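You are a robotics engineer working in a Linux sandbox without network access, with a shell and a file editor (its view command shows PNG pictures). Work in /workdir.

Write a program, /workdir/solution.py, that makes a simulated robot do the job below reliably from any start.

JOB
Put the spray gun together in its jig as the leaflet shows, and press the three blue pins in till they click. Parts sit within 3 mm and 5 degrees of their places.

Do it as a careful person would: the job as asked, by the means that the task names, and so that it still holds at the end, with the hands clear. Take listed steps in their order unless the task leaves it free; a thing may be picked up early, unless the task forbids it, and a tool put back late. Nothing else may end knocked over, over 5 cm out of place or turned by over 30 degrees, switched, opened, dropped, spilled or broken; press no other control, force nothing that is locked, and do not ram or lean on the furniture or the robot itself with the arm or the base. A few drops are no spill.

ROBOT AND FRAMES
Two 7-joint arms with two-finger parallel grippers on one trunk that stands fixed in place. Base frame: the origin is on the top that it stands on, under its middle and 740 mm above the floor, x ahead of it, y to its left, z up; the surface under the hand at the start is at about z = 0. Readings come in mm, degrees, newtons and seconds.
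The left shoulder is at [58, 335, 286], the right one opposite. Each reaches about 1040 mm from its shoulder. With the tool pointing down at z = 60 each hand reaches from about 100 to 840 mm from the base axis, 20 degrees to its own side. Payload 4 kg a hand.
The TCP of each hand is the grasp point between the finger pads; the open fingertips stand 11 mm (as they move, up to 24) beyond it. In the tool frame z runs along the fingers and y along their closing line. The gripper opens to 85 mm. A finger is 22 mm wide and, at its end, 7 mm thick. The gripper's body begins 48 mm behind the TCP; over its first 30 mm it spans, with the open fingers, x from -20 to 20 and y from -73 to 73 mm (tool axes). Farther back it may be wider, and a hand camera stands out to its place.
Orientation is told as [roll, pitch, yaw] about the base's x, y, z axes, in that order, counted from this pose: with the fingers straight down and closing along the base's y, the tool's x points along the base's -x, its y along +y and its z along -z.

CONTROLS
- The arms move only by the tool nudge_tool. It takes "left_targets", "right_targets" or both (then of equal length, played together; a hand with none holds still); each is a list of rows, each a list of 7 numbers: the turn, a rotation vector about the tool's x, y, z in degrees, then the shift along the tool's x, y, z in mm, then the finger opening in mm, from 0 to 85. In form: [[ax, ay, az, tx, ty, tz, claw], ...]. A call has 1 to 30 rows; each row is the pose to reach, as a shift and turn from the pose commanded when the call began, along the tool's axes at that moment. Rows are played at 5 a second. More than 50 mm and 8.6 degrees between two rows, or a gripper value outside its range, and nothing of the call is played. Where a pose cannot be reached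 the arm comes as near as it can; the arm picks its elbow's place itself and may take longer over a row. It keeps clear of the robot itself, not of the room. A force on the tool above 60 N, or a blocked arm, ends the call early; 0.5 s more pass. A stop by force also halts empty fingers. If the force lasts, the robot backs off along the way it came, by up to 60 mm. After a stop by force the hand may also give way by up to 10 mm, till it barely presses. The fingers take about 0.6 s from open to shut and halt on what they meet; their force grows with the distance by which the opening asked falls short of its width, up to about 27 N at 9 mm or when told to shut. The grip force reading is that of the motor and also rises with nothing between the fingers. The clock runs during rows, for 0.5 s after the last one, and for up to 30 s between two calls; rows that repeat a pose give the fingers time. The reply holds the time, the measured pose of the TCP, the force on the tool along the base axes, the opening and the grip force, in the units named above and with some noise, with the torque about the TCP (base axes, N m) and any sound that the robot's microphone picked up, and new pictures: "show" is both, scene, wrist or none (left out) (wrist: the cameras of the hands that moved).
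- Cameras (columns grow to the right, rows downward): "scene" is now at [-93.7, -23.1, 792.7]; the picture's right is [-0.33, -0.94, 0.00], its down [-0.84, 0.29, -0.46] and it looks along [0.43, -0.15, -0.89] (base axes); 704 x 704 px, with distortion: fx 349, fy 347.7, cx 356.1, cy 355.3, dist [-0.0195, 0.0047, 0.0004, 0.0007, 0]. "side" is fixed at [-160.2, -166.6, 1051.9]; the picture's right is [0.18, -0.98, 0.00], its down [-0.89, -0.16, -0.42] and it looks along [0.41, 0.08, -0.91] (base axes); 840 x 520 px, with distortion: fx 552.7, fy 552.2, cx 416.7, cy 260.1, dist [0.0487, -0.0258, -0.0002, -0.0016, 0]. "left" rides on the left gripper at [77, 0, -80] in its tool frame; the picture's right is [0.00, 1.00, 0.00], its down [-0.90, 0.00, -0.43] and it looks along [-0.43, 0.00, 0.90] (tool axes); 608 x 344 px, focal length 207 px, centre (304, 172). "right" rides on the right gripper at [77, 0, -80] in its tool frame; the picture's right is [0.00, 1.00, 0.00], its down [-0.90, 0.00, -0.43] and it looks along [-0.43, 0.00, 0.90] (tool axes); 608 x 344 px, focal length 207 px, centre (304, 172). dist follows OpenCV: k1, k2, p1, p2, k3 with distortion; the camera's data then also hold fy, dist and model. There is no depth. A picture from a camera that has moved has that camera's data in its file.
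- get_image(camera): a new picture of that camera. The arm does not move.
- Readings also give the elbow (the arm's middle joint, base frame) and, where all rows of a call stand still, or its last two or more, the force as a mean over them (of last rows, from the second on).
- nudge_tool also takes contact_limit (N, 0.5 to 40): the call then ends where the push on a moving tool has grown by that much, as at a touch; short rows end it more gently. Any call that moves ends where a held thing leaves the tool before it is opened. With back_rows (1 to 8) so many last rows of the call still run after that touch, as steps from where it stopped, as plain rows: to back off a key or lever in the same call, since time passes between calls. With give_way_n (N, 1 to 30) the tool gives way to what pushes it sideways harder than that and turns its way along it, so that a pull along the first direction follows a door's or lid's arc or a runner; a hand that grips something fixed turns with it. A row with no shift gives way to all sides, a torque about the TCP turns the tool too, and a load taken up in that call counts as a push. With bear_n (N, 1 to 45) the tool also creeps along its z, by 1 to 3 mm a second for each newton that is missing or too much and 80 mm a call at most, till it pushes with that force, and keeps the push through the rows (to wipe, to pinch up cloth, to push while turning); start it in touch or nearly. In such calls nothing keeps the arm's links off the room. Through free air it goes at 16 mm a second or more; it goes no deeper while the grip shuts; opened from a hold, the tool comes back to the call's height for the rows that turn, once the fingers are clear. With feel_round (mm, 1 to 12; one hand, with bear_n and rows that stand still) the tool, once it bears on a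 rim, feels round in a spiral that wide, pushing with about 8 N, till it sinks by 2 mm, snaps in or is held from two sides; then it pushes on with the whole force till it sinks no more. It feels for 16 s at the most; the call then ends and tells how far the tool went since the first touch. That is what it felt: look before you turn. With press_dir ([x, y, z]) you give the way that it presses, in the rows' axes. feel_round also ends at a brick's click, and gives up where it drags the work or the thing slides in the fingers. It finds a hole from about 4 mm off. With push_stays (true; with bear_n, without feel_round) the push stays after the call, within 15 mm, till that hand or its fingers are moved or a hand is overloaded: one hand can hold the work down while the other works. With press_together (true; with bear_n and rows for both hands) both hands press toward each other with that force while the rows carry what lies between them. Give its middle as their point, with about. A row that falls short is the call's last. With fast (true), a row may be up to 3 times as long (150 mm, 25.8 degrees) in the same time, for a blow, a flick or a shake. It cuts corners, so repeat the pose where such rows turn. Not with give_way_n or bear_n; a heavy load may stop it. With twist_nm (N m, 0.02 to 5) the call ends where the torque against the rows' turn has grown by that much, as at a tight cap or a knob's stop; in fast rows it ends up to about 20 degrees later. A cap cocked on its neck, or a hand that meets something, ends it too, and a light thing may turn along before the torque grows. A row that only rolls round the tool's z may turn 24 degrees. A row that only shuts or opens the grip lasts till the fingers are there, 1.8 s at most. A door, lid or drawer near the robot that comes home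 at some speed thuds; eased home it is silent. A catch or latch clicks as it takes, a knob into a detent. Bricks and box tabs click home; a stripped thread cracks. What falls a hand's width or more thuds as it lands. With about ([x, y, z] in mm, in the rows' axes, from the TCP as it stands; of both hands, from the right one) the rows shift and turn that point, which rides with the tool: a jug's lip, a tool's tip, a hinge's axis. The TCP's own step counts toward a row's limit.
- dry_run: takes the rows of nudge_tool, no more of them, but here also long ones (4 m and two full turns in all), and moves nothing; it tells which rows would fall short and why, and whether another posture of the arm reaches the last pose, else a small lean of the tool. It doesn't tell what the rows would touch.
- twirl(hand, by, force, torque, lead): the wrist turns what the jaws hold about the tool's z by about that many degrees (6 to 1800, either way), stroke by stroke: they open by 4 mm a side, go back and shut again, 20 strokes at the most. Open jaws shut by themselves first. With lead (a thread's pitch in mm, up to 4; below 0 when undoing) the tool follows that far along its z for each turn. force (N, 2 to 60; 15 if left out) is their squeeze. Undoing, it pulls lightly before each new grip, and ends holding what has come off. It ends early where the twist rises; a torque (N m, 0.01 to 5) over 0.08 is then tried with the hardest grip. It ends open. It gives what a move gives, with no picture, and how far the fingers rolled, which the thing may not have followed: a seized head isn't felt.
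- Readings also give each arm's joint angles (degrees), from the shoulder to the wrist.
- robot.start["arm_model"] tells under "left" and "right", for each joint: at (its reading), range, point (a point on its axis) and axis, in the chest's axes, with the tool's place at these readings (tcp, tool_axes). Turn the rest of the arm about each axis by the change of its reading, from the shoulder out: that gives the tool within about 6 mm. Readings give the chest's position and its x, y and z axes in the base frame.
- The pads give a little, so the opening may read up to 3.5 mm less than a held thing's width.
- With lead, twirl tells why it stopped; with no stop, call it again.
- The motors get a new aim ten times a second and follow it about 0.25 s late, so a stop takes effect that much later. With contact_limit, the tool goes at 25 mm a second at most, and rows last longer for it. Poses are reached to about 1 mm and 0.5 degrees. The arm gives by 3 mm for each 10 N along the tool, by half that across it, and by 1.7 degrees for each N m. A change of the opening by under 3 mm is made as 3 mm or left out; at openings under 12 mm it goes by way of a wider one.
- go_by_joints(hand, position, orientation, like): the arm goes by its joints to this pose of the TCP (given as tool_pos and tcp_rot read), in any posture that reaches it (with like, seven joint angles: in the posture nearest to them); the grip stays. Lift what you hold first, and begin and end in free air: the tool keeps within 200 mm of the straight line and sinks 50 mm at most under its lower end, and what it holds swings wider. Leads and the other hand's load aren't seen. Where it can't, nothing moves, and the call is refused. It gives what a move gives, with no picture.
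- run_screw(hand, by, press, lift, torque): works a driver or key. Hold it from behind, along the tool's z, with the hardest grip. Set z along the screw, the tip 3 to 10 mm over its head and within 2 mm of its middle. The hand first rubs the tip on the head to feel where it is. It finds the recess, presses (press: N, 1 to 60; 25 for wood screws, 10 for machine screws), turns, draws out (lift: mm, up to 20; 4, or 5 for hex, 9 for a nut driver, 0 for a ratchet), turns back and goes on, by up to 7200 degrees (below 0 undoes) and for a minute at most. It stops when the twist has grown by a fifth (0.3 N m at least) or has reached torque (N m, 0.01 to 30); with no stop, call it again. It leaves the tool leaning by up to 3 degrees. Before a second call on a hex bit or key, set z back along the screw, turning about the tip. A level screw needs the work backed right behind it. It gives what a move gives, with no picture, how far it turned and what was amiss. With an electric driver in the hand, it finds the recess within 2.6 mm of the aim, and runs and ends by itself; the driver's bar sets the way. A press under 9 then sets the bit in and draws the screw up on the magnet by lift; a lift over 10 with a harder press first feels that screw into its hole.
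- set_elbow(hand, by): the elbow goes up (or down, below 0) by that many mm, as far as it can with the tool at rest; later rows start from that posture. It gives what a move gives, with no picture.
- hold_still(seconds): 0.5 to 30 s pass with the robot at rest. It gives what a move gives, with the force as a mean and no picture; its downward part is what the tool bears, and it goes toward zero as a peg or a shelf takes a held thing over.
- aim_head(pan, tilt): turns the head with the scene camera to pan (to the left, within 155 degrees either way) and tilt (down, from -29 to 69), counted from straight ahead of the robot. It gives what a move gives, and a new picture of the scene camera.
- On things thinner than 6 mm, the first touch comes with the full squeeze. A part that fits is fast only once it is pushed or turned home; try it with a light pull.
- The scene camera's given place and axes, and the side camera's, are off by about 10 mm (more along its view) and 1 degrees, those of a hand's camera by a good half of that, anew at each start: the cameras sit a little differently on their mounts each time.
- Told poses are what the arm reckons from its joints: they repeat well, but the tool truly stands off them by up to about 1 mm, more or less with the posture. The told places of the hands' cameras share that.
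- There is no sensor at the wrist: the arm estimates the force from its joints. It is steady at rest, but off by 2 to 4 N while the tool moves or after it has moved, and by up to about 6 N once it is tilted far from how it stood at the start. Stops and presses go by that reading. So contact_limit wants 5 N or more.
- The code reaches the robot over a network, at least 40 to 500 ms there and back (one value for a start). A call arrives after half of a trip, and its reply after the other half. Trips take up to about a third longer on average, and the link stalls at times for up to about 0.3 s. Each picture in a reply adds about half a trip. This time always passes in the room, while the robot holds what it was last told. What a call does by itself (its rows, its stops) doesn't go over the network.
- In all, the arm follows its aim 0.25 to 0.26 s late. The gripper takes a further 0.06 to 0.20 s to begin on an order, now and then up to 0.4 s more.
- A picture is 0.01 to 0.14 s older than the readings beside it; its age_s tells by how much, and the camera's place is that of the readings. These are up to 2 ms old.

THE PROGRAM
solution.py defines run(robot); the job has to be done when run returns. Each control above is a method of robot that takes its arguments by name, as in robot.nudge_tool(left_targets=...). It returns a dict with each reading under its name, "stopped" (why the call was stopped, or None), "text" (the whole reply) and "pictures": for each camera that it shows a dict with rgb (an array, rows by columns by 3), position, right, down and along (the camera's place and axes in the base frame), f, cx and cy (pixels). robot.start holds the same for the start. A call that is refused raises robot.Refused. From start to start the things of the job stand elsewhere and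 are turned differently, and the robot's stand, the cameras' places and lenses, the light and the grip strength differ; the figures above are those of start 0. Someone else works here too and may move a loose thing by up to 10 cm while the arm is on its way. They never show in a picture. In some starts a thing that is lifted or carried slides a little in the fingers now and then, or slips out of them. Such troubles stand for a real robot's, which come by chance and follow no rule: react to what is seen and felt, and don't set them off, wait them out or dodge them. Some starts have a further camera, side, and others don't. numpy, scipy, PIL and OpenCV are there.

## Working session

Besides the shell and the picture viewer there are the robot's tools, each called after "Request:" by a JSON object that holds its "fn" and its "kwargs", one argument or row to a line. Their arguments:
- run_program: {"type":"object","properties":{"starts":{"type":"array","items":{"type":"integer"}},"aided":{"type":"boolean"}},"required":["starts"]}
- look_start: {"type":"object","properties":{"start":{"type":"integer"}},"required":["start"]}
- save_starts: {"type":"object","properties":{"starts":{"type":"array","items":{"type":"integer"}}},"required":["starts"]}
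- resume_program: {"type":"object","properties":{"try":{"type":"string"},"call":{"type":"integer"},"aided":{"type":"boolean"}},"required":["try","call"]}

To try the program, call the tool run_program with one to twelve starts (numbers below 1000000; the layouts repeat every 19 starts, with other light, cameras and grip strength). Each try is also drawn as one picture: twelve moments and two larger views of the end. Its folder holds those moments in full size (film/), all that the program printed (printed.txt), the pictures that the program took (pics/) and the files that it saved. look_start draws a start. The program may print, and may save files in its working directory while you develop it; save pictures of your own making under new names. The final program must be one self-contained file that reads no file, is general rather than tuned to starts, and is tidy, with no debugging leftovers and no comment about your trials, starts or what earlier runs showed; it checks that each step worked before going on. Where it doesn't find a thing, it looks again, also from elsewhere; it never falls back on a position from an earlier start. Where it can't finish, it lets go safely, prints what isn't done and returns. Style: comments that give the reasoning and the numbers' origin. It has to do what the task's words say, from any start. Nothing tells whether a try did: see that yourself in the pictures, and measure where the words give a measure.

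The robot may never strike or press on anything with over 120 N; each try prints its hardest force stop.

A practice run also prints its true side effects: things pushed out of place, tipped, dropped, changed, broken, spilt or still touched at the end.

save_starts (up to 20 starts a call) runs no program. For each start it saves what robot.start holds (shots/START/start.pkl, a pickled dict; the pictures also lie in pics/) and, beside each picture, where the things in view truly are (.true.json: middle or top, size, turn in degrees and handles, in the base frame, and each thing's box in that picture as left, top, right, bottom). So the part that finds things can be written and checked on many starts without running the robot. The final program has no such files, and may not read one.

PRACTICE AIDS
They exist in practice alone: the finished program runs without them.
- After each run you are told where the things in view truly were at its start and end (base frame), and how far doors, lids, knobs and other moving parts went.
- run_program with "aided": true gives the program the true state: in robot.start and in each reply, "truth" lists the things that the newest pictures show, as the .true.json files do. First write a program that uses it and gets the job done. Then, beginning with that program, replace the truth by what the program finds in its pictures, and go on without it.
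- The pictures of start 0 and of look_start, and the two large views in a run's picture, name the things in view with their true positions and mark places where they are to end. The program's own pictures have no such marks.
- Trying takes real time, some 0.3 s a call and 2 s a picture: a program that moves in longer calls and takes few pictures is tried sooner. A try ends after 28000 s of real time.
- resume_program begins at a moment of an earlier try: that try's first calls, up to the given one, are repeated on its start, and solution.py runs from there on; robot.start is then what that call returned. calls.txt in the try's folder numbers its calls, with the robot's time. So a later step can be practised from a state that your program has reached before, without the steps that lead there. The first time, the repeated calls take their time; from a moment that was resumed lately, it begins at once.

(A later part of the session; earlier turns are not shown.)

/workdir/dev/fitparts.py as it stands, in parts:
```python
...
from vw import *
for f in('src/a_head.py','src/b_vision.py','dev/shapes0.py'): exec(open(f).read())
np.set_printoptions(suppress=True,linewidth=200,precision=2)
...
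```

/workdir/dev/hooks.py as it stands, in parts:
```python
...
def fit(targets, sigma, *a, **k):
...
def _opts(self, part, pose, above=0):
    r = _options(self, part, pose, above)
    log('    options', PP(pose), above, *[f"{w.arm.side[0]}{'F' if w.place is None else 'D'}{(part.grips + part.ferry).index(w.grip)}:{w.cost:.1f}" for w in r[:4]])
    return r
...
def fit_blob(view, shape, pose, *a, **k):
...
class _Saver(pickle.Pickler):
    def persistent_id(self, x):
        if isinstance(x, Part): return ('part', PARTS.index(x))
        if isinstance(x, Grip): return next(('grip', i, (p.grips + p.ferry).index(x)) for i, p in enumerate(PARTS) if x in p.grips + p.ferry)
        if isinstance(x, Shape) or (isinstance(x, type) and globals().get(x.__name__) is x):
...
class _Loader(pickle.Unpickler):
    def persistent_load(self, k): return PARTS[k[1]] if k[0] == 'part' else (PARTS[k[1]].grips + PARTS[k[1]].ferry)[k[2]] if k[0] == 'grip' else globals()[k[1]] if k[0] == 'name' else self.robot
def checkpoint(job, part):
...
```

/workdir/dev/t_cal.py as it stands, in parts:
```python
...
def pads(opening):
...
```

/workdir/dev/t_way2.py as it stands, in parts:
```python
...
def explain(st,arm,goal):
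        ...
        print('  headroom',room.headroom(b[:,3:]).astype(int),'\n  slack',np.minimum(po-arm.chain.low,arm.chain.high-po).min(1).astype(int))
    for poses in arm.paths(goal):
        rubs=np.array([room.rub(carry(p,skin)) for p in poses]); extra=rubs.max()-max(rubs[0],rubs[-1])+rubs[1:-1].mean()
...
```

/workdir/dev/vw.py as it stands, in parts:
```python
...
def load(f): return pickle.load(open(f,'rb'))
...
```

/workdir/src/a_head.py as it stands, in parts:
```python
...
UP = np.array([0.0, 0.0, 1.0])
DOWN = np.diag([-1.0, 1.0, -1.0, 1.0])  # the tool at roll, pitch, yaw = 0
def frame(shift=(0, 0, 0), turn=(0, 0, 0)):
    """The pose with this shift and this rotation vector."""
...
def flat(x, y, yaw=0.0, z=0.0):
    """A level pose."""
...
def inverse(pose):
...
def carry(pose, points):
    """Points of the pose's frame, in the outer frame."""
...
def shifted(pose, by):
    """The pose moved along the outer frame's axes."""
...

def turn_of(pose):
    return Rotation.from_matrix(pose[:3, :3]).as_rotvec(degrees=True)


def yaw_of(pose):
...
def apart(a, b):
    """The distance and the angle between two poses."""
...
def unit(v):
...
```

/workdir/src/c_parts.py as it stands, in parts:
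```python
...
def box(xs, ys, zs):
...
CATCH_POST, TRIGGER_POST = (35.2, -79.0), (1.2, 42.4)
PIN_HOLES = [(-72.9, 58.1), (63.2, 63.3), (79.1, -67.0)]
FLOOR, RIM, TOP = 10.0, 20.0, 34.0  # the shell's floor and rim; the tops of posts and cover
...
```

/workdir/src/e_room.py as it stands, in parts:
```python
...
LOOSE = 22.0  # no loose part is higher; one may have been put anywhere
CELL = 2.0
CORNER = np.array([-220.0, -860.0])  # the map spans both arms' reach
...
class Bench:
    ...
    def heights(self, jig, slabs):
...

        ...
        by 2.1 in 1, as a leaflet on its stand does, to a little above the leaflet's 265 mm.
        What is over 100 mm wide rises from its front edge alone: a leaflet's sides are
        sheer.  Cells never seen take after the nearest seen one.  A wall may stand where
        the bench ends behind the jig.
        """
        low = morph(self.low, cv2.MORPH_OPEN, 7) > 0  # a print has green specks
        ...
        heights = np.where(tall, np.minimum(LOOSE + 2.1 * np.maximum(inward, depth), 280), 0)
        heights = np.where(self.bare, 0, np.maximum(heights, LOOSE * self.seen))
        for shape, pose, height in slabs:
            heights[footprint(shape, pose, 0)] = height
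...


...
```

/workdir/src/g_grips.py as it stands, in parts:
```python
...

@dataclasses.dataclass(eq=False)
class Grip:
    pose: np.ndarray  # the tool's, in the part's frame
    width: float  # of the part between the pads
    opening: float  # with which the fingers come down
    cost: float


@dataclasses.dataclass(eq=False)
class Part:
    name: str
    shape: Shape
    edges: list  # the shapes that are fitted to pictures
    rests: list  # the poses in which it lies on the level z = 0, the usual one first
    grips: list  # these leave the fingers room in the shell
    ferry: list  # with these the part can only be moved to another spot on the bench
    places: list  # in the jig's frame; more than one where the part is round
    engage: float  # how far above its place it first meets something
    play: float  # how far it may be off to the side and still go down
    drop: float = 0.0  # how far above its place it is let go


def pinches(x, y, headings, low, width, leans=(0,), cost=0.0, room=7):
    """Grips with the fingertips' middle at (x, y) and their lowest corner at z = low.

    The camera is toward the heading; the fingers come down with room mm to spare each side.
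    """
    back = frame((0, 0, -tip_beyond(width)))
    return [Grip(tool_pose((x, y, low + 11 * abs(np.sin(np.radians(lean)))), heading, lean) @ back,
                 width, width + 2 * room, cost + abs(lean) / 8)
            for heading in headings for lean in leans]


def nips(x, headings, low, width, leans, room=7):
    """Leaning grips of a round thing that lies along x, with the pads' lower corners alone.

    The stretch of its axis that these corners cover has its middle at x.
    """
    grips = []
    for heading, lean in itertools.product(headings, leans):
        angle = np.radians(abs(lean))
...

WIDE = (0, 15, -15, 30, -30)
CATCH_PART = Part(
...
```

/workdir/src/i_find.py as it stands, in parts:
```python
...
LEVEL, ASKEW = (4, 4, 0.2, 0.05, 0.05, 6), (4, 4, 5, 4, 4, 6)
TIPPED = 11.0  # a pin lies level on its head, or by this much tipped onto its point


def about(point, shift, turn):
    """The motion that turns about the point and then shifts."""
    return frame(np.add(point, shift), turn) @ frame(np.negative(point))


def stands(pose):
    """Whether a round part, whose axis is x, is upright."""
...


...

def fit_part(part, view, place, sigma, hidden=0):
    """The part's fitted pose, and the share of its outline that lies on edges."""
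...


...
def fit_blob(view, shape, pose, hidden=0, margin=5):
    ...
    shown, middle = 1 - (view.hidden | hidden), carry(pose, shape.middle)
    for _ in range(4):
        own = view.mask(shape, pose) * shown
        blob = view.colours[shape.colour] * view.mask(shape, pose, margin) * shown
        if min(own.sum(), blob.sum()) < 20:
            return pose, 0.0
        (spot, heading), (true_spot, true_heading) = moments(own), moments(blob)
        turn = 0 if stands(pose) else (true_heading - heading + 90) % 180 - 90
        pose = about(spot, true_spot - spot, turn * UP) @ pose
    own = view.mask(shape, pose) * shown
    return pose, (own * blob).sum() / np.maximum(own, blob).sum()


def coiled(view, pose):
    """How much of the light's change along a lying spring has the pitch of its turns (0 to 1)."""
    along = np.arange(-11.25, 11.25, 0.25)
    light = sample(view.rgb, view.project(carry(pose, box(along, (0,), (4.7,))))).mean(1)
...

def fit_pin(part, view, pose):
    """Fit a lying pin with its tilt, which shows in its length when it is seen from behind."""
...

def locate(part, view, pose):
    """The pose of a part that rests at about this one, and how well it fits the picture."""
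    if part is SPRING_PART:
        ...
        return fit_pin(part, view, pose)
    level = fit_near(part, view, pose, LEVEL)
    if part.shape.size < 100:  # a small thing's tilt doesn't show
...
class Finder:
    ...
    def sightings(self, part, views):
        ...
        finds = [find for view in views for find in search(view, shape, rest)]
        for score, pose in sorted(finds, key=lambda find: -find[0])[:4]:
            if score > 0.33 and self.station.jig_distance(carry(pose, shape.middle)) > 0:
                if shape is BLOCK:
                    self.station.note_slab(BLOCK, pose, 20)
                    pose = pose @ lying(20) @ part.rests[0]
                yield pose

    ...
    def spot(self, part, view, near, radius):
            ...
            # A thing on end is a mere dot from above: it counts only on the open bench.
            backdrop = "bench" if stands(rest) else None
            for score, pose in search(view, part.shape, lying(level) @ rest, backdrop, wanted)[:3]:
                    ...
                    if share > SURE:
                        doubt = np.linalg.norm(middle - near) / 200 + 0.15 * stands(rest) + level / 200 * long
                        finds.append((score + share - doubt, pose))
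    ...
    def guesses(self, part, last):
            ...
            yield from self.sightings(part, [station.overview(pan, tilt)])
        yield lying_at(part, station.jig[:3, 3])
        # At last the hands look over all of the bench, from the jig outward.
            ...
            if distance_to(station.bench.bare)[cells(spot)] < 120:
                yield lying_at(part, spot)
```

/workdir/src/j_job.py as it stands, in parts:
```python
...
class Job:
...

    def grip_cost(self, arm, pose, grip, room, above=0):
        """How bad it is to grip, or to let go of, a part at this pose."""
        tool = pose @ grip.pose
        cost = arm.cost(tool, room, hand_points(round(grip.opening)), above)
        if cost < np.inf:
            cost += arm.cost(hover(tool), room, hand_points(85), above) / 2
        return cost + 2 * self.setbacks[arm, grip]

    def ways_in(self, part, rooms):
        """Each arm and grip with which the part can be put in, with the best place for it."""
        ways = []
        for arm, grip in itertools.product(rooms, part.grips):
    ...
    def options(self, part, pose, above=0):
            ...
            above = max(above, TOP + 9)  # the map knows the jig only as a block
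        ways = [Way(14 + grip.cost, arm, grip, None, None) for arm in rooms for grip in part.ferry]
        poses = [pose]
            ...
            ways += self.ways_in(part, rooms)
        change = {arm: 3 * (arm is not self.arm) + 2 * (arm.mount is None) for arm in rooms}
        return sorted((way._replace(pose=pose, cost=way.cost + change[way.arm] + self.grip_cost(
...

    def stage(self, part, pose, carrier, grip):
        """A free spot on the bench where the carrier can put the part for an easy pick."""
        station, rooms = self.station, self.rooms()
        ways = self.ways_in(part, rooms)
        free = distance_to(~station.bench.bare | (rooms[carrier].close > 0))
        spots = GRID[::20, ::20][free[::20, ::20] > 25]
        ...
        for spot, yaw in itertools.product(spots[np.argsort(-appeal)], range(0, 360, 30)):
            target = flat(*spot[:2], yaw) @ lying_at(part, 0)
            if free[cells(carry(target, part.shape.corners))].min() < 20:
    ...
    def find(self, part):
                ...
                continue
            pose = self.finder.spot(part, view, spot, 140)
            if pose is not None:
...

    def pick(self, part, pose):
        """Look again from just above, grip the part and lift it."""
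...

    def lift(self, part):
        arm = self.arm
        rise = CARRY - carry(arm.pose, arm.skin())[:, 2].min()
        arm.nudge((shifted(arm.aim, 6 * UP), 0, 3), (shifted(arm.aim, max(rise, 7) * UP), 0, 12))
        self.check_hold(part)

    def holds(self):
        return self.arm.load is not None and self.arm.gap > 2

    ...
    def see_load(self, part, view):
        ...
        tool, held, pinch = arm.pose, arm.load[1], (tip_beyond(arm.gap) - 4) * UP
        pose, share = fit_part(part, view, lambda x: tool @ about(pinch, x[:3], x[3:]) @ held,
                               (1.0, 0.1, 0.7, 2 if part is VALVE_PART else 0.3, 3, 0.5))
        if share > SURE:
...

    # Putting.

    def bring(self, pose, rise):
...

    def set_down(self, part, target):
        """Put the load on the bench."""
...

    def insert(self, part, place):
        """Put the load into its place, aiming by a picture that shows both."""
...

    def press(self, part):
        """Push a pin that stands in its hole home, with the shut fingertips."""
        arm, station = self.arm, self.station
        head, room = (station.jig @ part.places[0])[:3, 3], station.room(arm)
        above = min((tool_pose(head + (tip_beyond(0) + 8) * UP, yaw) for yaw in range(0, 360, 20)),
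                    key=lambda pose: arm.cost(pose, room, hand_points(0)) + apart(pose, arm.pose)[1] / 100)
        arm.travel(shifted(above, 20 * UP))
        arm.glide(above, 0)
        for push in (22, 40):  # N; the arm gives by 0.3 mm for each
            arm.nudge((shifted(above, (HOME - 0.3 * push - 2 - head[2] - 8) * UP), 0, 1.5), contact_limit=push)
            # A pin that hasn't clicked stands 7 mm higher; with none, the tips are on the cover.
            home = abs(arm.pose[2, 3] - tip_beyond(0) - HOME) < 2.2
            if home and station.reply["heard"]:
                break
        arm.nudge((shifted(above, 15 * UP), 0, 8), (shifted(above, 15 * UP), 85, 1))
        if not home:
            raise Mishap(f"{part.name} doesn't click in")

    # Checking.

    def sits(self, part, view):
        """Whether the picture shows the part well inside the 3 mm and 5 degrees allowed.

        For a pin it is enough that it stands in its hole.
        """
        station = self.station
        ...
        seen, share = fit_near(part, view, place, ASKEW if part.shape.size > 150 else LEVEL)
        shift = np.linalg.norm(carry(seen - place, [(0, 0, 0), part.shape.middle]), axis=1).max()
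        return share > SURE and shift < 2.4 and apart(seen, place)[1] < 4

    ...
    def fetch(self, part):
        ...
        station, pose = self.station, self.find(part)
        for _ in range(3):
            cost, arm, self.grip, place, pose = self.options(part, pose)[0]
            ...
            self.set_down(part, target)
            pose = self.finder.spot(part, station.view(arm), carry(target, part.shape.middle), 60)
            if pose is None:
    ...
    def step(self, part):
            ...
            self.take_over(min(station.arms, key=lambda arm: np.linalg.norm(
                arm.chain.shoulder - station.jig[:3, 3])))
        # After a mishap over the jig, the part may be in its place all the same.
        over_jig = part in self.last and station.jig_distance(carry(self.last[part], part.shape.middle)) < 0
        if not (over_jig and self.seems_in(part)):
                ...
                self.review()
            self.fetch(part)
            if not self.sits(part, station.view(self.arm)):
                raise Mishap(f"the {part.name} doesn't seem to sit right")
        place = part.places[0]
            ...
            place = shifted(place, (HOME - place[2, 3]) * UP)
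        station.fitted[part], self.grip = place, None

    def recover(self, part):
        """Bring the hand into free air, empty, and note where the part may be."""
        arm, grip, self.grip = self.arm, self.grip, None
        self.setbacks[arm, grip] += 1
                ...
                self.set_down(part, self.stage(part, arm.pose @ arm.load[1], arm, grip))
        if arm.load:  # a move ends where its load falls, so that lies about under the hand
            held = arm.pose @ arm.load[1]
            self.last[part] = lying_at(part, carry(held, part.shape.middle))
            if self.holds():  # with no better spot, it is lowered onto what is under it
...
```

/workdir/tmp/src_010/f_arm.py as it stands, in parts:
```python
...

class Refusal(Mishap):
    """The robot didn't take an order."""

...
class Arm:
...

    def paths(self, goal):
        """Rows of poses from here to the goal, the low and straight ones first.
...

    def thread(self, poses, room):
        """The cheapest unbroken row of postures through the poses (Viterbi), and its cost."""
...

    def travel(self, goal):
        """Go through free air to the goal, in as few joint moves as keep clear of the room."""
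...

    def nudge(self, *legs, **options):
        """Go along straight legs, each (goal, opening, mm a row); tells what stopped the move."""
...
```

```bash
cd /workdir && rm -rf tmp/src_012 && cp -r src tmp/src_012 && cat > dev/ed.py <<'E'
def sub(path, old, new):
    path='/workdir/src/'+path; s=open(path).read()
    assert s.count(old)==1,(path,s.count(old),old[:60])
    open(path,'w').write(s.replace(old,new))
def between(path, a, b, new):
    """replace from the start of a up to (not including) b"""
    path='/workdir/src/'+path; s=open(path).read()
    assert s.count(a)==1,(path,s.count(a),a); i=s.index(a); j=len(s) if b is None else s.index(b,i+1)
    open(path,'w').write(s[:i]+new+s[j:])
E
cat > tmp/e1.py <<'E'
import sys; sys.path.insert(0,'dev'); from ed import *
# ---- frames
sub('a_head.py','''def turn_of(pose):''','''def about(point, shift, turn):
    """The motion that turns about the point and then shifts."""
    return frame(np.add(point, shift), turn) @ frame(np.negative(point))


def turn_of(pose):''')
between('i_find.py','def about(point','def stands','')
# ---- routes
sub('f_arm.py','''class Refusal(Mishap):
    """The robot didn't take an order."""''','''class Refusal(Mishap):
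    """The robot didn't take an order, or couldn't follow it to the end."""''')
between('f_arm.py','    def paths(self','    def thread','''    def paths(self, goal, room):
        """Rows of poses from here to the goal, the low and straight ones first.

        The others bend round the shoulder, or away from what stands behind the jig.  The
        tool turns the short way, or as the joints would take it, or the long way.
        """
        start, shoulder = self.pose, complex(*self.chain.shoulder[:2])
        (heading, lean), (last_heading, last_lean) = map(heading_and_lean, (start, goal))
        a, b = (complex(*pose[:2, 3]) - shoulder for pose in (start, goal))
        back = complex(*self.station.jig[:2, 1])
        ways = [lambda t: a + (b - a) * t, lambda t: a * (b / a) ** t,
                lambda t: a + (b - a) * t - 90 * np.sqrt(4 * t * (1 - t)) * back]

        def shares(angle):
            return np.linspace(0, 1, int(max(abs(b - a) / 45, angle / 18, 2)) + 2)

        def turning(turn):
            return np.array([flat(0, 0, heading + t * turn) @ frame(turn=lean + t * (last_lean - lean)) @ DOWN
                             for t in shares(max(abs(turn), np.linalg.norm(last_lean - lean)))])

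        short = (last_heading - heading + 180) % 360 - 180
        rows = [(turning(turn), way) for turn in (short, short - np.copysign(360, short)) for way in ways]
        ends = self.chain.postures(goal)
        if len(ends):
            change = ends - self.joints
            change = change[np.argmin(self.strain(ends, room) + abs(change).max(1) / 100)]
            swung = self.chain.forward(self.joints + np.outer(shares(abs(change).max()), change))[0]
            rows[3:3] = [(swung, ways[0]), (swung, None)]
        for rise, (row, way) in itertools.product((0, 50, 130, 240), rows):
            row, t = row.copy(), np.linspace(0, 1, len(row))
            if way:
                row[:, 0, 3], row[:, 1, 3] = (shoulder + way(t)).real, (shoulder + way(t)).imag
            row[:, 2, 3] = start[2, 3] + t * (goal[2, 3] - start[2, 3]) + rise
            steps = np.arange(0, max(rise, 1), 50)
            yield np.array([shifted(start, z * UP) for z in steps] + list(row[None if rise else 1:None if rise else -1])
                           + [shifted(goal, z * UP) for z in steps[::-1]])

''')
sub('f_arm.py','''            steps = np.arange(0, max(rise, 1), 50)
            yield np.array([shifted(start, z * UP) for z in steps] + list(row[None if rise else 1:None if rise else -1])
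                           + [shifted(goal, z * UP) for z in steps[::-1]])''','''            steps = np.linspace(0, rise, 1 + round(rise / 48))
            yield np.array([shifted(start, z * UP) for z in steps] + list(row[1:-1])
                           + [shifted(goal, z * UP) for z in steps[::-1]])''')
between('f_arm.py','    def travel(self','    def nudge','''    def route(self, goal, room):
        """The best of the paths: its poses, its postures, and how much the hand rubs in each."""
        skin, routes = self.skin(), []
        for order, poses in enumerate(self.paths(goal, room)):
            rubs = np.array([room.rub(carry(pose, skin)) for pose in poses])
            extra = rubs.max() - max(rubs[0], rubs[-1]) + rubs[1:-1].mean()
            postures, cost = self.thread(poses, room) if extra < 3 + rubs[0] else (None, np.inf)
            if cost < np.inf:
                routes.append((cost + 40 * extra + 0.4 * order, poses, postures, rubs))
                if cost < 25 and extra < 0.05:
                    break
        if not routes:
            raise Mishap("the arm finds no free way")
        return min(routes, key=lambda route: route[0])[1:]

    def follow(self, room, poses, postures, rubs):
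        """Go along a route, in as few joint moves as keep clear of the room."""
        here = 0
        while here < len(poses) - 1:
            for k in range(len(poses) - 1, here, -1):
                if ((k == here + 1 or self.swing(postures[k], room, rubs[here:k + 1]))
                        and self.hop(poses[k], postures[k])):
                    break
            else:
                self.glide(poses[k])
            here = k

    def travel(self, goal):
        """Go through free air to the goal; where the arm gets stuck, it plans once more."""
        room = self.station.room(self, LOOSE)
        try:
            self.follow(room, *self.route(goal, room))
        except Refusal:
            self.follow(room, *self.route(goal, room))

    def check(self, goal, within):
        if self.station.reply["stopped"]:
            raise Mishap(self.station.reply["stopped"].split(";")[0])
        if apart(self.pose, goal)[0] > within:
            raise Refusal("a move fell short")

''')
# ---- heights
sub('e_room.py','''        What is over 100 mm wide rises from its front edge alone: a leaflet's sides are
        sheer.  Cells never seen take after the nearest seen one.  A wall may stand where
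        the bench ends behind the jig.''','''        What is over 100 mm wide rises from its front edge alone: a leaflet's sides are
        sheer.  What is narrower, but wider than a loose part's 34 mm, is a casting with
        sheer sides and lugs.  Cells never seen take after the nearest seen one.  A wall
        may stand where the bench ends behind the jig.''')
sub('e_room.py','''        heights = np.where(self.bare, 0, np.maximum(heights, LOOSE * self.seen))
''','''        bulky = (morph(tall, cv2.MORPH_OPEN, 17) > 0) & (distance_to(wide > 0) > 60)
        least = np.where(distance_to(bulky) < 40, CASTING, LOOSE)
        heights = np.where(self.bare, 0, np.maximum(heights, least * self.seen))
''')
sub('e_room.py','''CELL = 2.0''','''CASTING = 60.0  # the height of the pump's manifold, which belongs to another job
CELL = 2.0''')
# ---- grips
between('g_grips.py','@dataclasses.dataclass(eq=False)\nclass Grip','def pinches','''@dataclasses.dataclass(eq=False)
class Grip:
    pose: np.ndarray  # the tool's, in the part's frame
    width: float  # of the part between the pads
    opening: float  # with which the fingers come down
    cost: float
    rest: int = 0  # in which of its rests the part is put down from this grip

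    def tool(self, pose):
        """Where the tool goes for a part at this pose: with both fingertips equally high."""
        tool = pose @ self.pose
        turn = -np.degrees(np.arcsin(tool[2, 1])) * unit(np.cross(tool[:3, 1], UP))
        return about(carry(tool, tip_beyond(self.width) * UP), 0, turn) @ tool

    def suits(self, pose):
        """Whether the hand then comes from above, and closes about level."""
        _, closing, along = (pose @ self.pose)[2, :3]
        return abs(closing) < 0.35 and along < -0.3


@dataclasses.dataclass(eq=False)
class Part:
    name: str
    shape: Shape
    edges: list  # the shapes that are fitted to pictures
    rests: list  # the poses in which it lies on the level z = 0, the usual one first
    grips: list  # these leave the fingers room in the shell
    ferry: list  # with these the part can only be moved to another spot on the bench
    places: list  # in the jig's frame; more than one where the part is round
    engage: float  # how far above its place it first meets something
    play: float  # how far it may be off to the side and still go down
    drop: float = 0.0  # how far above its place it is let go
    passing: list = ()  # grips of the toppled part, from which the other hand takes it over

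    def stands(self, pose):
        """Whether it is a round part, whose axis is x, on its end."""
        return len(self.places) > 1 and abs(pose[2, 0]) > 0.7

    def lying_at(self, spot, rest=0):
        return shifted(self.rests[rest], (spot - carry(self.rests[rest], self.shape.middle)) * [1, 1, 0])


''')
between('g_grips.py','WIDE = (0',None,'''def toppled(shape, heading=None):
    """On the side that faces this heading, with its top toward -x; or else upside down."""
    pose = (frame(turn=(180, 0, 0)) if heading is None
            else frame(turn=(0, -90, 0)) @ flat(0, 0, 180 - heading))
    return shifted(pose, -carry(pose, shape.corners)[:, 2].min() * UP)


def regrasped(grips, pose, rest=0):
    """Grips that were laid out round the part at this pose, in the part's own frame."""
    return [dataclasses.replace(grip, pose=inverse(pose) @ grip.pose, rest=rest) for grip in grips]


def tumbling(rest):
    """Grips across the ends of the catch on this side, for a quarter turn about the pads.

    Taken by its top it can be stood up; taken by its bottom, brought down from its back.
    The ends are round, with their axes 4 mm up, and the catch is 19 mm thick.
    """
    across = carry(CATCH_RESTS[rest], CATCH.corners)[:, 1]
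    pose, width = shifted(CATCH_RESTS[rest], (0, -(across.min() + across.max()) / 2, -4.2)), np.ptp(across)
    return (regrasped(nips(-14.5, [0], -3, width, [60]) + nips(-14.5, [180], -3, width, [-30]), pose)
            + regrasped(nips(-4.5, [180], -3, width, [60]), pose, rest))


def offering(rest):
    """Grips at either end of the toppled trigger, with the camera turned away from its middle."""
    pose, grips = TRIGGER_RESTS[rest], []
    width = 12 if abs(pose[2, 2]) > 0.5 else 19
    for place, outward in (((-0.3, -100, 9.5), -1), ((-2.2, -21, 9.5), 1)):
        heading = yaw_of(pose @ flat(0, 0, 90 * outward))
        grips += pinches(*carry(pose, place)[:2], [heading], 3, width, (0, 20, -20))
    return regrasped(grips, pose, rest)


WIDE = (0, 15, -15, 30, -30)
# A part that has fallen may lie on any side of its hull.
CATCH_RESTS = [lying(0)] + [toppled(CATCH, heading) for heading in (15.7, 155.5, 259.5, None)]
TRIGGER_RESTS = [lying(0)] + [toppled(TRIGGER, heading) for heading in (0.1, 182.3, None)]
CATCH_PART = Part(
    "safety catch", CATCH, [CATCH], CATCH_RESTS,
    pinches(-3.55, 20.2, [-80], 10.5, 9, (0, 10, -10), room=5),
    pinches(-3.7, 21, [-80, 100], 5, 9, WIDE, room=5) + pinches(-2.1, 11.7, [10, 190], 4, 38, WIDE, 2, room=5)
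    + tumbling(1) + tumbling(2) + tumbling(3),
    [flat(*CATCH_POST, 0, FLOOR)], engage=TOP - FLOOR, play=0.7)
TRIGGER_PART = Part(
    "trigger", TRIGGER, [TRIGGER], TRIGGER_RESTS,
    pinches(-3.2, -30, [84], 4, 12, (0, 15, -15), room=6)
    + pinches(-3.5, -50, [92.3], 4, 12, (0, 15, -15), 2, room=6),
    [grip for x, y, heading, width in ((0, 4, 90, 17), (-2.7, -25, 84, 12), (-3.5, -52, 92.3, 12),
                                       (-2.6, -70, 92.3, 12), (0.9, -105, 97.4, 12))
     for grip in pinches(x, y, [heading, heading + 180], 4, width, WIDE, abs(y + 52) / 20, room=5)],
    [flat(*TRIGGER_POST, 0, FLOOR)], engage=TOP - FLOOR, play=0.7,
    passing=offering(1) + offering(2) + offering(3))
SPRING_PART = Part(
    "spring", SPRING, [SPRING], [lying(5.5), on_end(12.5)],
    pinches(0, 0, [0, 180], -2.3, 11, room=4),
    pinches(0, 0, [0, 180], -2.3, 11, room=4) + nips(0, [0, 180], -2.8, 11, WIDE[1:], room=4)
    + pinches(0, 0, [90, 270], -3, 25, WIDE, 6, room=5)
    + nips(7.5, [0], -3.5, 11, [-30]),  # the last one lays it down if it stands on end
    [flat(-19.8, 55, yaw, RIM) for yaw in (0, 180)], engage=15, play=0.9, drop=0.8)
VALVE_PART = Part(
    "valve", VALVE, [BRASS], [lying(9.5)],
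    pinches(5.1, -44.5, [99.8], -3, 12, room=4),
    pinches(5.1, -44.5, [99.8, -80.2], -7, 12, WIDE),
    [flat(39, 67.3, 0, RIM)], engage=12, play=0.7, drop=0.5)
COVER_PART = Part(
    "cover", COVER, [COVER, LABEL], [lying(0)],
    pinches(53.6, 7.5, [101.8], 2.5, 44.2, (0, 12, -12), room=6),
    pinches(53.6, 7.5, [101.8, -78.2], 2, 44.2, WIDE) + pinches(-5, 59.3, [0, 180], 2, 62, WIDE, 1),
    [flat(0, 0, 0, RIM)], engage=TOP - RIM, play=0.7)
# A pin is taken by its head from behind, so that a quarter turn about the pads stands it up
# with its shaft free.  It is let go with its tip 10 mm under the cover's top.
PIN_PARTS = [Part(
    f"pin {number}", PIN, [PIN], [lying(5.75), on_end(0)],
    [dataclasses.replace(grip, cost=cost) for grip, cost in zip(nips(2, [0], -4.5, 11.5, (60, 52)), (0, 2))],
    pinches(4.5, 0, [0, 180], -4, 11.5) + nips(4.5, [0, 180], -4.5, 11.5, WIDE[1:])
    + pinches(13.4, 0, [90, 270], -4, 26.8, (0, 15, -15), 4, room=5) + nips(24, [0], -4.5, 4.8, [-30]),
    [flat(*hole, yaw, TOP + 26.8 - 10) @ frame(turn=(0, 90, 0)) for yaw in range(0, 360, 20)],
    engage=10, play=1.3) for number, hole in enumerate(PIN_HOLES, 1)]
PARTS = [CATCH_PART, TRIGGER_PART, SPRING_PART, VALVE_PART, COVER_PART] + PIN_PARTS
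''')
# ---- finding
between('i_find.py','TIPPED = 11.0','def fit_part','\n\n')
sub('i_find.py','turn = 0 if stands(pose) else (true','turn = 0 if abs(pose[2, 0]) > 0.7 else (true')
between('i_find.py','def fit_pin(','    level = fit_near','''def fit_pin(views, pose):
    """Fit a lying pin.  It is level, or tipped by 11 degrees onto its point, or propped.

    One picture hardly tells which; one from behind and one from the side do.
    """
    edge = np.array([9, 0, -5.75])  # of the head; it tips about this

    def place(x):
        return (frame(carry(pose, edge) + x[:3], (yaw_of(pose) + x[3]) * UP)
                @ frame(turn=(0, 5.5 + x[4], 0)) @ frame(-edge))

    sigma = (4, 4, 0.2, 6, 3) if len(views) == 1 else (4, 4, 0.7, 6, 8)
    x, counts, shares = fit([(view, PIN, place, view.hidden) for view in views], sigma, (7, 5, 3, 2, 2))
    return place(x), np.dot(counts, shares) / max(sum(counts), 20)


def locate(part, views, pose):
    """The pose of a part that rests at about this one, and how well it fits the pictures."""
    view = views[-1]
    if part is SPRING_PART:
        pose, share = fit_blob(view, SPRING, pose)
        return pose, share if part.stands(pose) else min(share, coiled(view, pose))
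    if part.shape is PIN and not part.stands(pose):
        return fit_pin(views, pose)
''')
sub('i_find.py','"bench" if stands(rest) else None','"bench" if part.stands(rest) else None')
sub('i_find.py','locate(part, view, pose)\n                    if share','locate(part, [view], pose)\n                    if share')
sub('i_find.py','''doubt = np.linalg.norm(middle - near) / 200 + 0.15 * stands(rest) + level / 200 * long''','''doubt = (np.linalg.norm(middle - near) + level * long) / 200
                        doubt += 0.15 * (rest is not part.rests[0])''')
sub('i_find.py','yield lying_at(part, station.jig[:3, 3])','yield part.lying_at(station.jig[:3, 3])')
sub('i_find.py','yield lying_at(part, spot)','yield part.lying_at(spot)')
sub('i_find.py','''        for score, pose in sorted(finds, key=lambda find: -find[0])[:4]:
            if score > 0.33 and self.station.jig_distance(carry(pose, shape.middle)) > 0:
                if shape is BLOCK:
                    self.station.note_slab(BLOCK, pose, 20)
                    pose = pose @ lying(20) @ part.rests[0]
                yield pose''','''        for score, pose in sorted(finds, key=lambda find: -find[0])[:4]:
            if score > 0.33 and self.station.jig_distance(carry(pose, shape.middle)) > 0:
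                if shape is BLOCK:
                    self.station.note_slab(BLOCK, pose, 20)
                    pose = pose @ lying(20) @ part.rests[0]
                yield pose''')
# ---- job
between('j_job.py','    def grip_cost(','    def ways_in','''    def grip_cost(self, arm, pose, grip, room, above=0):
        """How bad it is to grip, or to let go of, a part at this pose."""
        if not grip.suits(pose):
            return np.inf
        tool = grip.tool(pose)
        cost = arm.cost(tool, room, hand_points(round(grip.opening)), above)
        if cost < np.inf:
            cost += 0.8 * arm.cost(hover(tool), room, hand_points(85), above)
        return cost + 3 * self.setbacks[arm, grip]

''')
between('j_job.py','        ways = [Way(14 +','        change = {arm','''        ways = self.ways_in(part, rooms) + [Way(14 + grip.cost, arm, grip, None, None)
                                            for arm in rooms for grip in (*part.ferry, *part.passing)]
        # What stands on end can be taken from any side.
        poses = [pose @ frame(turn=(turn, 0, 0)) for turn in range(0, 360, 30 if part.stands(pose) else 360)]
''')
sub('j_job.py','''        ways = self.ways_in(part, rooms)
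        free =''','''        ways = self.ways_in(part, rooms) if grip.rest == 0 else [
            Way(0, carrier, other, None, None) for other in (*part.ferry, *part.passing)
            if other.rest == 0 or other in part.passing]
        free =''')
sub('j_job.py','@ lying_at(part, 0)','@ part.lying_at(0, grip.rest)')
between('j_job.py','    def pick(self','    def lift(','''    def sight(self, part, pose):
        """The part's pose from just above it; a pin that is to go in is also seen from the side."""
        arm, station, views = self.arm, self.station, []
        stops = [hover(self.grip.tool(pose))]
        if part.shape is PIN and self.grip in part.grips:
            room = station.room(arm, LOOSE)
            sides = [shifted(stops[0] @ frame((0, way, 0)), rise * UP)
                     for way in (100, -100) for rise in (10, 50)]
            costs = [arm.cost(side, room, hand_points(85)) for side in sides]
            if min(costs) < 12:
                stops.insert(0, sides[np.argmin(costs)])
        for stop in stops:
            arm.travel(stop)
            if arm.opening < 85:
                arm.set_fingers(85)
            views.append(station.view(arm))
        seen, share = locate(part, views, pose)
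        if share < SURE or np.linalg.norm(carry(seen - pose, part.shape.middle)) > 5:
            raise Mishap(f"the {part.name} isn't where it was")
        return seen

    def grasp(self, part, arm, grip, pose):
        """Shut the fingers on the part, which is at this pose."""
        arm.set_fingers(0)
        if not max(grip.width - 4, 2) < arm.gap < grip.width + 2:  # the pads give by up to 3.5 mm
            raise Mishap(f"the fingers didn't close on the {part.name}")
        # The closing fingers centre the part, and turn it till it lies along the pads.
        tips = frame(tip_beyond(grip.width) * UP)
        miss = inverse(arm.pose @ tips) @ pose @ grip.pose @ tips
        miss = frame(miss[:3, 3] * [1, 0, 1], turn_of(miss) * [0, 1, 0])
        arm.load = part.shape, tips @ miss @ inverse(grip.pose @ tips)

    def pick(self, part, pose):
        """Look again from just above, grip the part and lift it."""
        arm, grip = self.arm, self.grip
        pose = self.last[part] = self.sight(part, pose)
        tool = grip.tool(pose)
        stopped = arm.nudge((hover(tool), 85, 10), (hover(tool), grip.opening, 1),
                            (shifted(tool, 22 * UP), grip.opening, 5), (tool, grip.opening, 3),
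                            contact_limit=TOUCH)
        if stopped and 2 < apart(arm.pose, tool)[0] < 8:  # the hand backs off from a graze on the bench
            stopped = arm.nudge((shifted(tool, UP), grip.opening, 1.5), contact_limit=TOUCH)
        if stopped and apart(arm.pose, tool)[0] > 2.5:
            raise Mishap(f"the fingers met something on their way to the {part.name}")
        self.grasp(part, arm, grip, pose)
        self.finder.forget(part, pose)
        self.lift(part)

''')
sub('j_job.py','''        pose, share = fit_part(part, view, lambda x: tool @ about(pinch, x[:3], x[3:]) @ held,
                               (1.0, 0.1, 0.7, 2 if part is VALVE_PART else 0.3, 3, 0.5))''','''        sigma = (0.4, 0.1, 0.5, 2, 1.2, 0.3) if part is VALVE_PART else (1, 0.1, 0.7, 0.3, 3, 0.5)
        pose, share = fit_part(part, view, lambda x: tool @ about(pinch, x[:3], x[3:]) @ held, sigma)''')
sub('j_job.py','''    # Putting.
''','''    def hand_over(self, part, taker):
        """Stand the toppled trigger up: it is rolled half way, and the other hand takes it on."""
        station, giver = self.station, self.arm
        rooms = {arm: station.room(arm, LOOSE) for arm in station.arms}
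        rooms[taker].balls = rooms[taker].balls[:len(STAND)]  # the giver will be elsewhere
        # The grips have to be 65 mm apart, with the cameras outward.
        ahead = (self.grip.pose[1, 3] < -60) * 2 - 1
        grips = [grip for grip in part.ferry if (grip.pose[1, 3] - self.grip.pose[1, 3]) * ahead > 65
                 and grip.pose[1, 0] * ahead > 0.9]

        def best_grip(pose, room):
            costs = [grip.cost + sum(taker.cost(pose @ grip.pose @ frame(-back * UP), room, hand_points(30))
                                     for back in (0, 60)) for grip in grips]
            return min(costs), grips[np.argmin(costs)]

        offers = []
        for spot, yaw, roll in itertools.product(box(range(250, 600, 100), (-120, 0, 120), (85, 130)),
                                                 range(0, 360, 45), (45, -45, 90, -90)):
            pose = frame(spot, yaw * UP) @ frame(turn=(0, roll, 0)) @ frame(-part.shape.middle)
            if max((pose @ inverse(giver.load[1]))[2, 2], -pose[2, 2]) < 0.1:  # no tool points up
                offers.append((giver.cost(pose @ inverse(giver.load[1]), rooms[giver], giver.skin())
                               + spot[2] / 25 + 5 * (station.jig_distance(spot) < 60), pose))
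        offers = sorted(offers, key=lambda offer: offer[0])[:60]
        _, pose = min(offers, key=lambda offer: offer[0] + best_grip(offer[1], rooms[taker])[0])
        giver.travel(pose @ inverse(giver.load[1]))
        self.see_load(part, station.view(giver))
        station.parked.discard(taker)
        pose = giver.pose @ giver.load[1]
        cost, grip = best_grip(pose, station.room(taker, LOOSE))
        if cost == np.inf:
            raise Mishap(f"the other hand can't get at the {part.name}")
        tool, back = pose @ grip.pose, frame(-60 * UP)
        taker.set_fingers(30)
        taker.travel(tool @ back)
        try:
            if taker.nudge((tool, 30, 4), contact_limit=TOUCH):
                raise Mishap(f"the other hand met something on its way to the {part.name}")
            self.grasp(part, taker, grip, pose)
            self.arm, self.grip = taker, grip
        finally:
            # Whichever hand is left over lets go and backs away.
            idle = giver if self.arm is taker else taker
            idle.set_fingers(35)
            idle.load = None
            idle.glide(idle.aim @ back, stride=12)
        self.take_over(taker)

    # Putting.
''')
between('j_job.py','    def press(self','    # Checking.','''    def press(self, part):
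        """Push a pin that stands in its hole home, with the shut fingertips."""
        station, options = self.station, []
        hole, tips = (station.jig @ part.places[0])[:2, 3], frame(-tip_beyond(0) * UP)
        for (arm, room), yaw, lean in itertools.product(self.rooms().items(), range(0, 360, 30), (0, 15, -15)):
            # Leaning tips rest on the rim of the head's top, 4.35 mm from its middle.
            home = tool_pose((*hole, HOME + 4.35 * abs(np.tan(np.radians(lean)))), yaw, lean) @ tips
            cost = sum(arm.cost(shifted(home, rise * UP), room, hand_points(0), TOP + 9) for rise in (-5, 40))
            options.append((cost + abs(lean) / 4 + 6 * (arm is not self.arm) + 3 * self.setbacks[arm, None]
                            + apart(home, arm.pose)[1] / 100, arm, home))
        _, arm, home = min(options, key=lambda option: option[0])
        self.take_over(arm)
        arm.travel(shifted(home, 40 * UP))
        arm.glide(shifted(home, 21 * UP), 0)
        for push in (22, 40):  # N; the arm gives by 0.3 mm for each
            arm.nudge((shifted(home, -(0.3 * push + 2) * UP), 0, 1.5), contact_limit=push)
            # A pin that hasn't clicked stands 7 mm higher; with none, the tips are on the cover.
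            level = abs(arm.pose[2, 3] - home[2, 3]) < 2.2
            if level and station.reply["heard"]:
                break
        arm.nudge((shifted(home, 36 * UP), 0, 8), (shifted(home, 36 * UP), 85, 1))
        if not level:
            raise Mishap(f"{part.name} doesn't click in")

''')
sub('j_job.py','''        shift = np.linalg.norm(carry(seen - place, [(0, 0, 0), part.shape.middle]), axis=1).max()
        return share > SURE and shift < 2.4 and''','''        # A height shows less surely than a place, but what rides on a rib is 4.5 mm up.
        shift = carry(seen - place, [(0, 0, 0), part.shape.middle]) * [1, 1, 0.7]
        return share > SURE and np.linalg.norm(shift, axis=1).max() < 2.4 and''')
between('j_job.py','        for _ in range(3):','            pose = self.finder.spot','''        for _ in range(4):
            cost, arm, self.grip, place, pose = self.options(part, pose)[0]
            if cost == np.inf:
                raise Mishap(f"no hand can take the {part.name} as it lies")
            other = next(other for other in station.arms if other is not arm)
            if self.grip in part.passing and other.mount is None:
                self.take_over(other)
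            self.take_over(arm)
            self.pick(part, pose)
            if place is not None:
                return self.insert(part, place)
            if self.grip in part.passing:
                self.hand_over(part, other)
            target = self.set_down(part)
''')
sub('j_job.py','pose = self.finder.spot(part, station.view(arm), carry(target','pose = self.finder.spot(part, station.view(self.arm), carry(target')
between('j_job.py','    def set_down(','    def insert','''    def set_down(self, part):
        """Put the load on a good spot of the bench, and tell its pose there."""
        target = self.stage(part)
        self.bring(target, 11)
        self.check_hold(part)
        self.lower(part, shifted(target, 0.5 * UP), 3)
        self.last[part] = target
        self.let_go()
        return target

''')
sub('j_job.py','''    def stage(self, part, pose, carrier, grip):
        """A free spot on the bench where the carrier can put the part for an easy pick."""
        station, rooms = self.station, self.rooms()
''','''    def stage(self, part):
        """A free spot on the bench where the load can be put for an easy pick."""
        station, rooms, carrier, grip = self.station, self.rooms(), self.arm, self.grip
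        pose = carrier.pose @ carrier.load[1]
''')
between('j_job.py','        arm, grip, self.grip = self.arm, self.grip, None','        if arm.load:  #','''        arm = self.arm
        self.setbacks[arm, self.grip] += 1
        if self.holds():
            with contextlib.suppress(Mishap):
                self.set_down(part)
        self.grip = None
''')
sub('j_job.py','lying_at(part, carry(held','part.lying_at(carry(held')
sub('j_job.py','''                arm.chain.shoulder - station.jig[:3, 3])))
''','''                arm.chain.shoulder - station.jig[:3, 3])))
            next(self.finder.sightings(SPRING_PART, station.overviews), None)  # puts its block on the map
''')
sub('j_job.py','''            self.fetch(part)
            if not''','''            self.fetch(part)
            self.grip = None
            if not''')
sub('j_job.py','station.fitted[part], self.grip = place, None','station.fitted[part] = place')
E
python3 tmp/e1.py && sed -i 's/(part.grips + part.ferry)/[*part.grips, *part.ferry, *part.passing]/; s/(p.grips + p.ferry).index(x)) for i, p in enumerate(PARTS) if x in p.grips + p.ferry/[*p.grips, *p.ferry, *p.passing].index(x)) for i, p in enumerate(PARTS) if x in [*p.grips, *p.ferry, *p.passing]/; s/(PARTS\[k\[1\]\].grips + PARTS\[k\[1\]\].ferry)/[*PARTS[k[1]].grips, *PARTS[k[1]].ferry, *PARTS[k[1]].passing]/' dev/hooks.py && sed -i 's/arm.paths(goal)/arm.paths(goal,room)/' dev/t_way2.py && python3 dev/build.py dev/hooks.py && python3 dev/undef.py | grep -v "unused local"; python3 dev/t_way2.py 12_12:216 12_10:140 12_17:196 | sed 's/  */ /g' | grep -v "headroom\|slack" | cut -c1-150
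```

```text
unused globals ['_HELD', '_K', '_os', '_time', 'hole', 'restore', 'toppled']
right (765.0,-171.1,71.8|-30,0,-15) [ 12.8 62.9 -12.8 48.4 25.8 61.2 121.3] -> (745.5,-158.6,58.7|149,0,60) goal cost 1.3 plain 1.3 rub 0.0
 11:0,inf 11:0,inf 11:0,inf 16:3,9 16:3,8 12:0,inf 12:0,inf 12:0,inf 13:0,inf 13:0,inf 13:0,inf 18:0,8 18:0,8 14:0,inf 14:0,inf 14:0,inf 17:0,inf 17:0
right (236.1,-74.0,75.0|105,-0,41) [ 41.7 63.5 -57.6 101. 51.2 95. 162. ] -> (429.1,-279.9,83.4|90,0,-38) goal cost 0.2 plain 0.2 rub 0.0
 8:0,87 8:0,88 8:0,inf 12:0,inf 12:0,4 21:0,inf 21:0,inf 21:0,inf 10:0,89 10:0,90 10:0,88 14:0,5 14:0,4 23:0,inf 23:0,192 23:0,inf 14:0,95 14:0,95 14:
left (390.1,237.6,75.3|37,-0,-30) [ 93.4 70.9 92.9 139.5 -80.8 47.6 -169.6] -> (452.2,46.5,75.3|60,0,-30) goal cost 0.4 plain 0.4 rub 0.0
 6:0,83 6:0,84 6:0,80 13:0,5 13:0,5 20:1,inf 20:1,inf 20:0,inf 8:0,85 8:0,85 8:0,85 15:0,170 15:0,169 22:0,inf 22:0,inf 22:0,inf 12:0,85 12:0,85 12:0,
```

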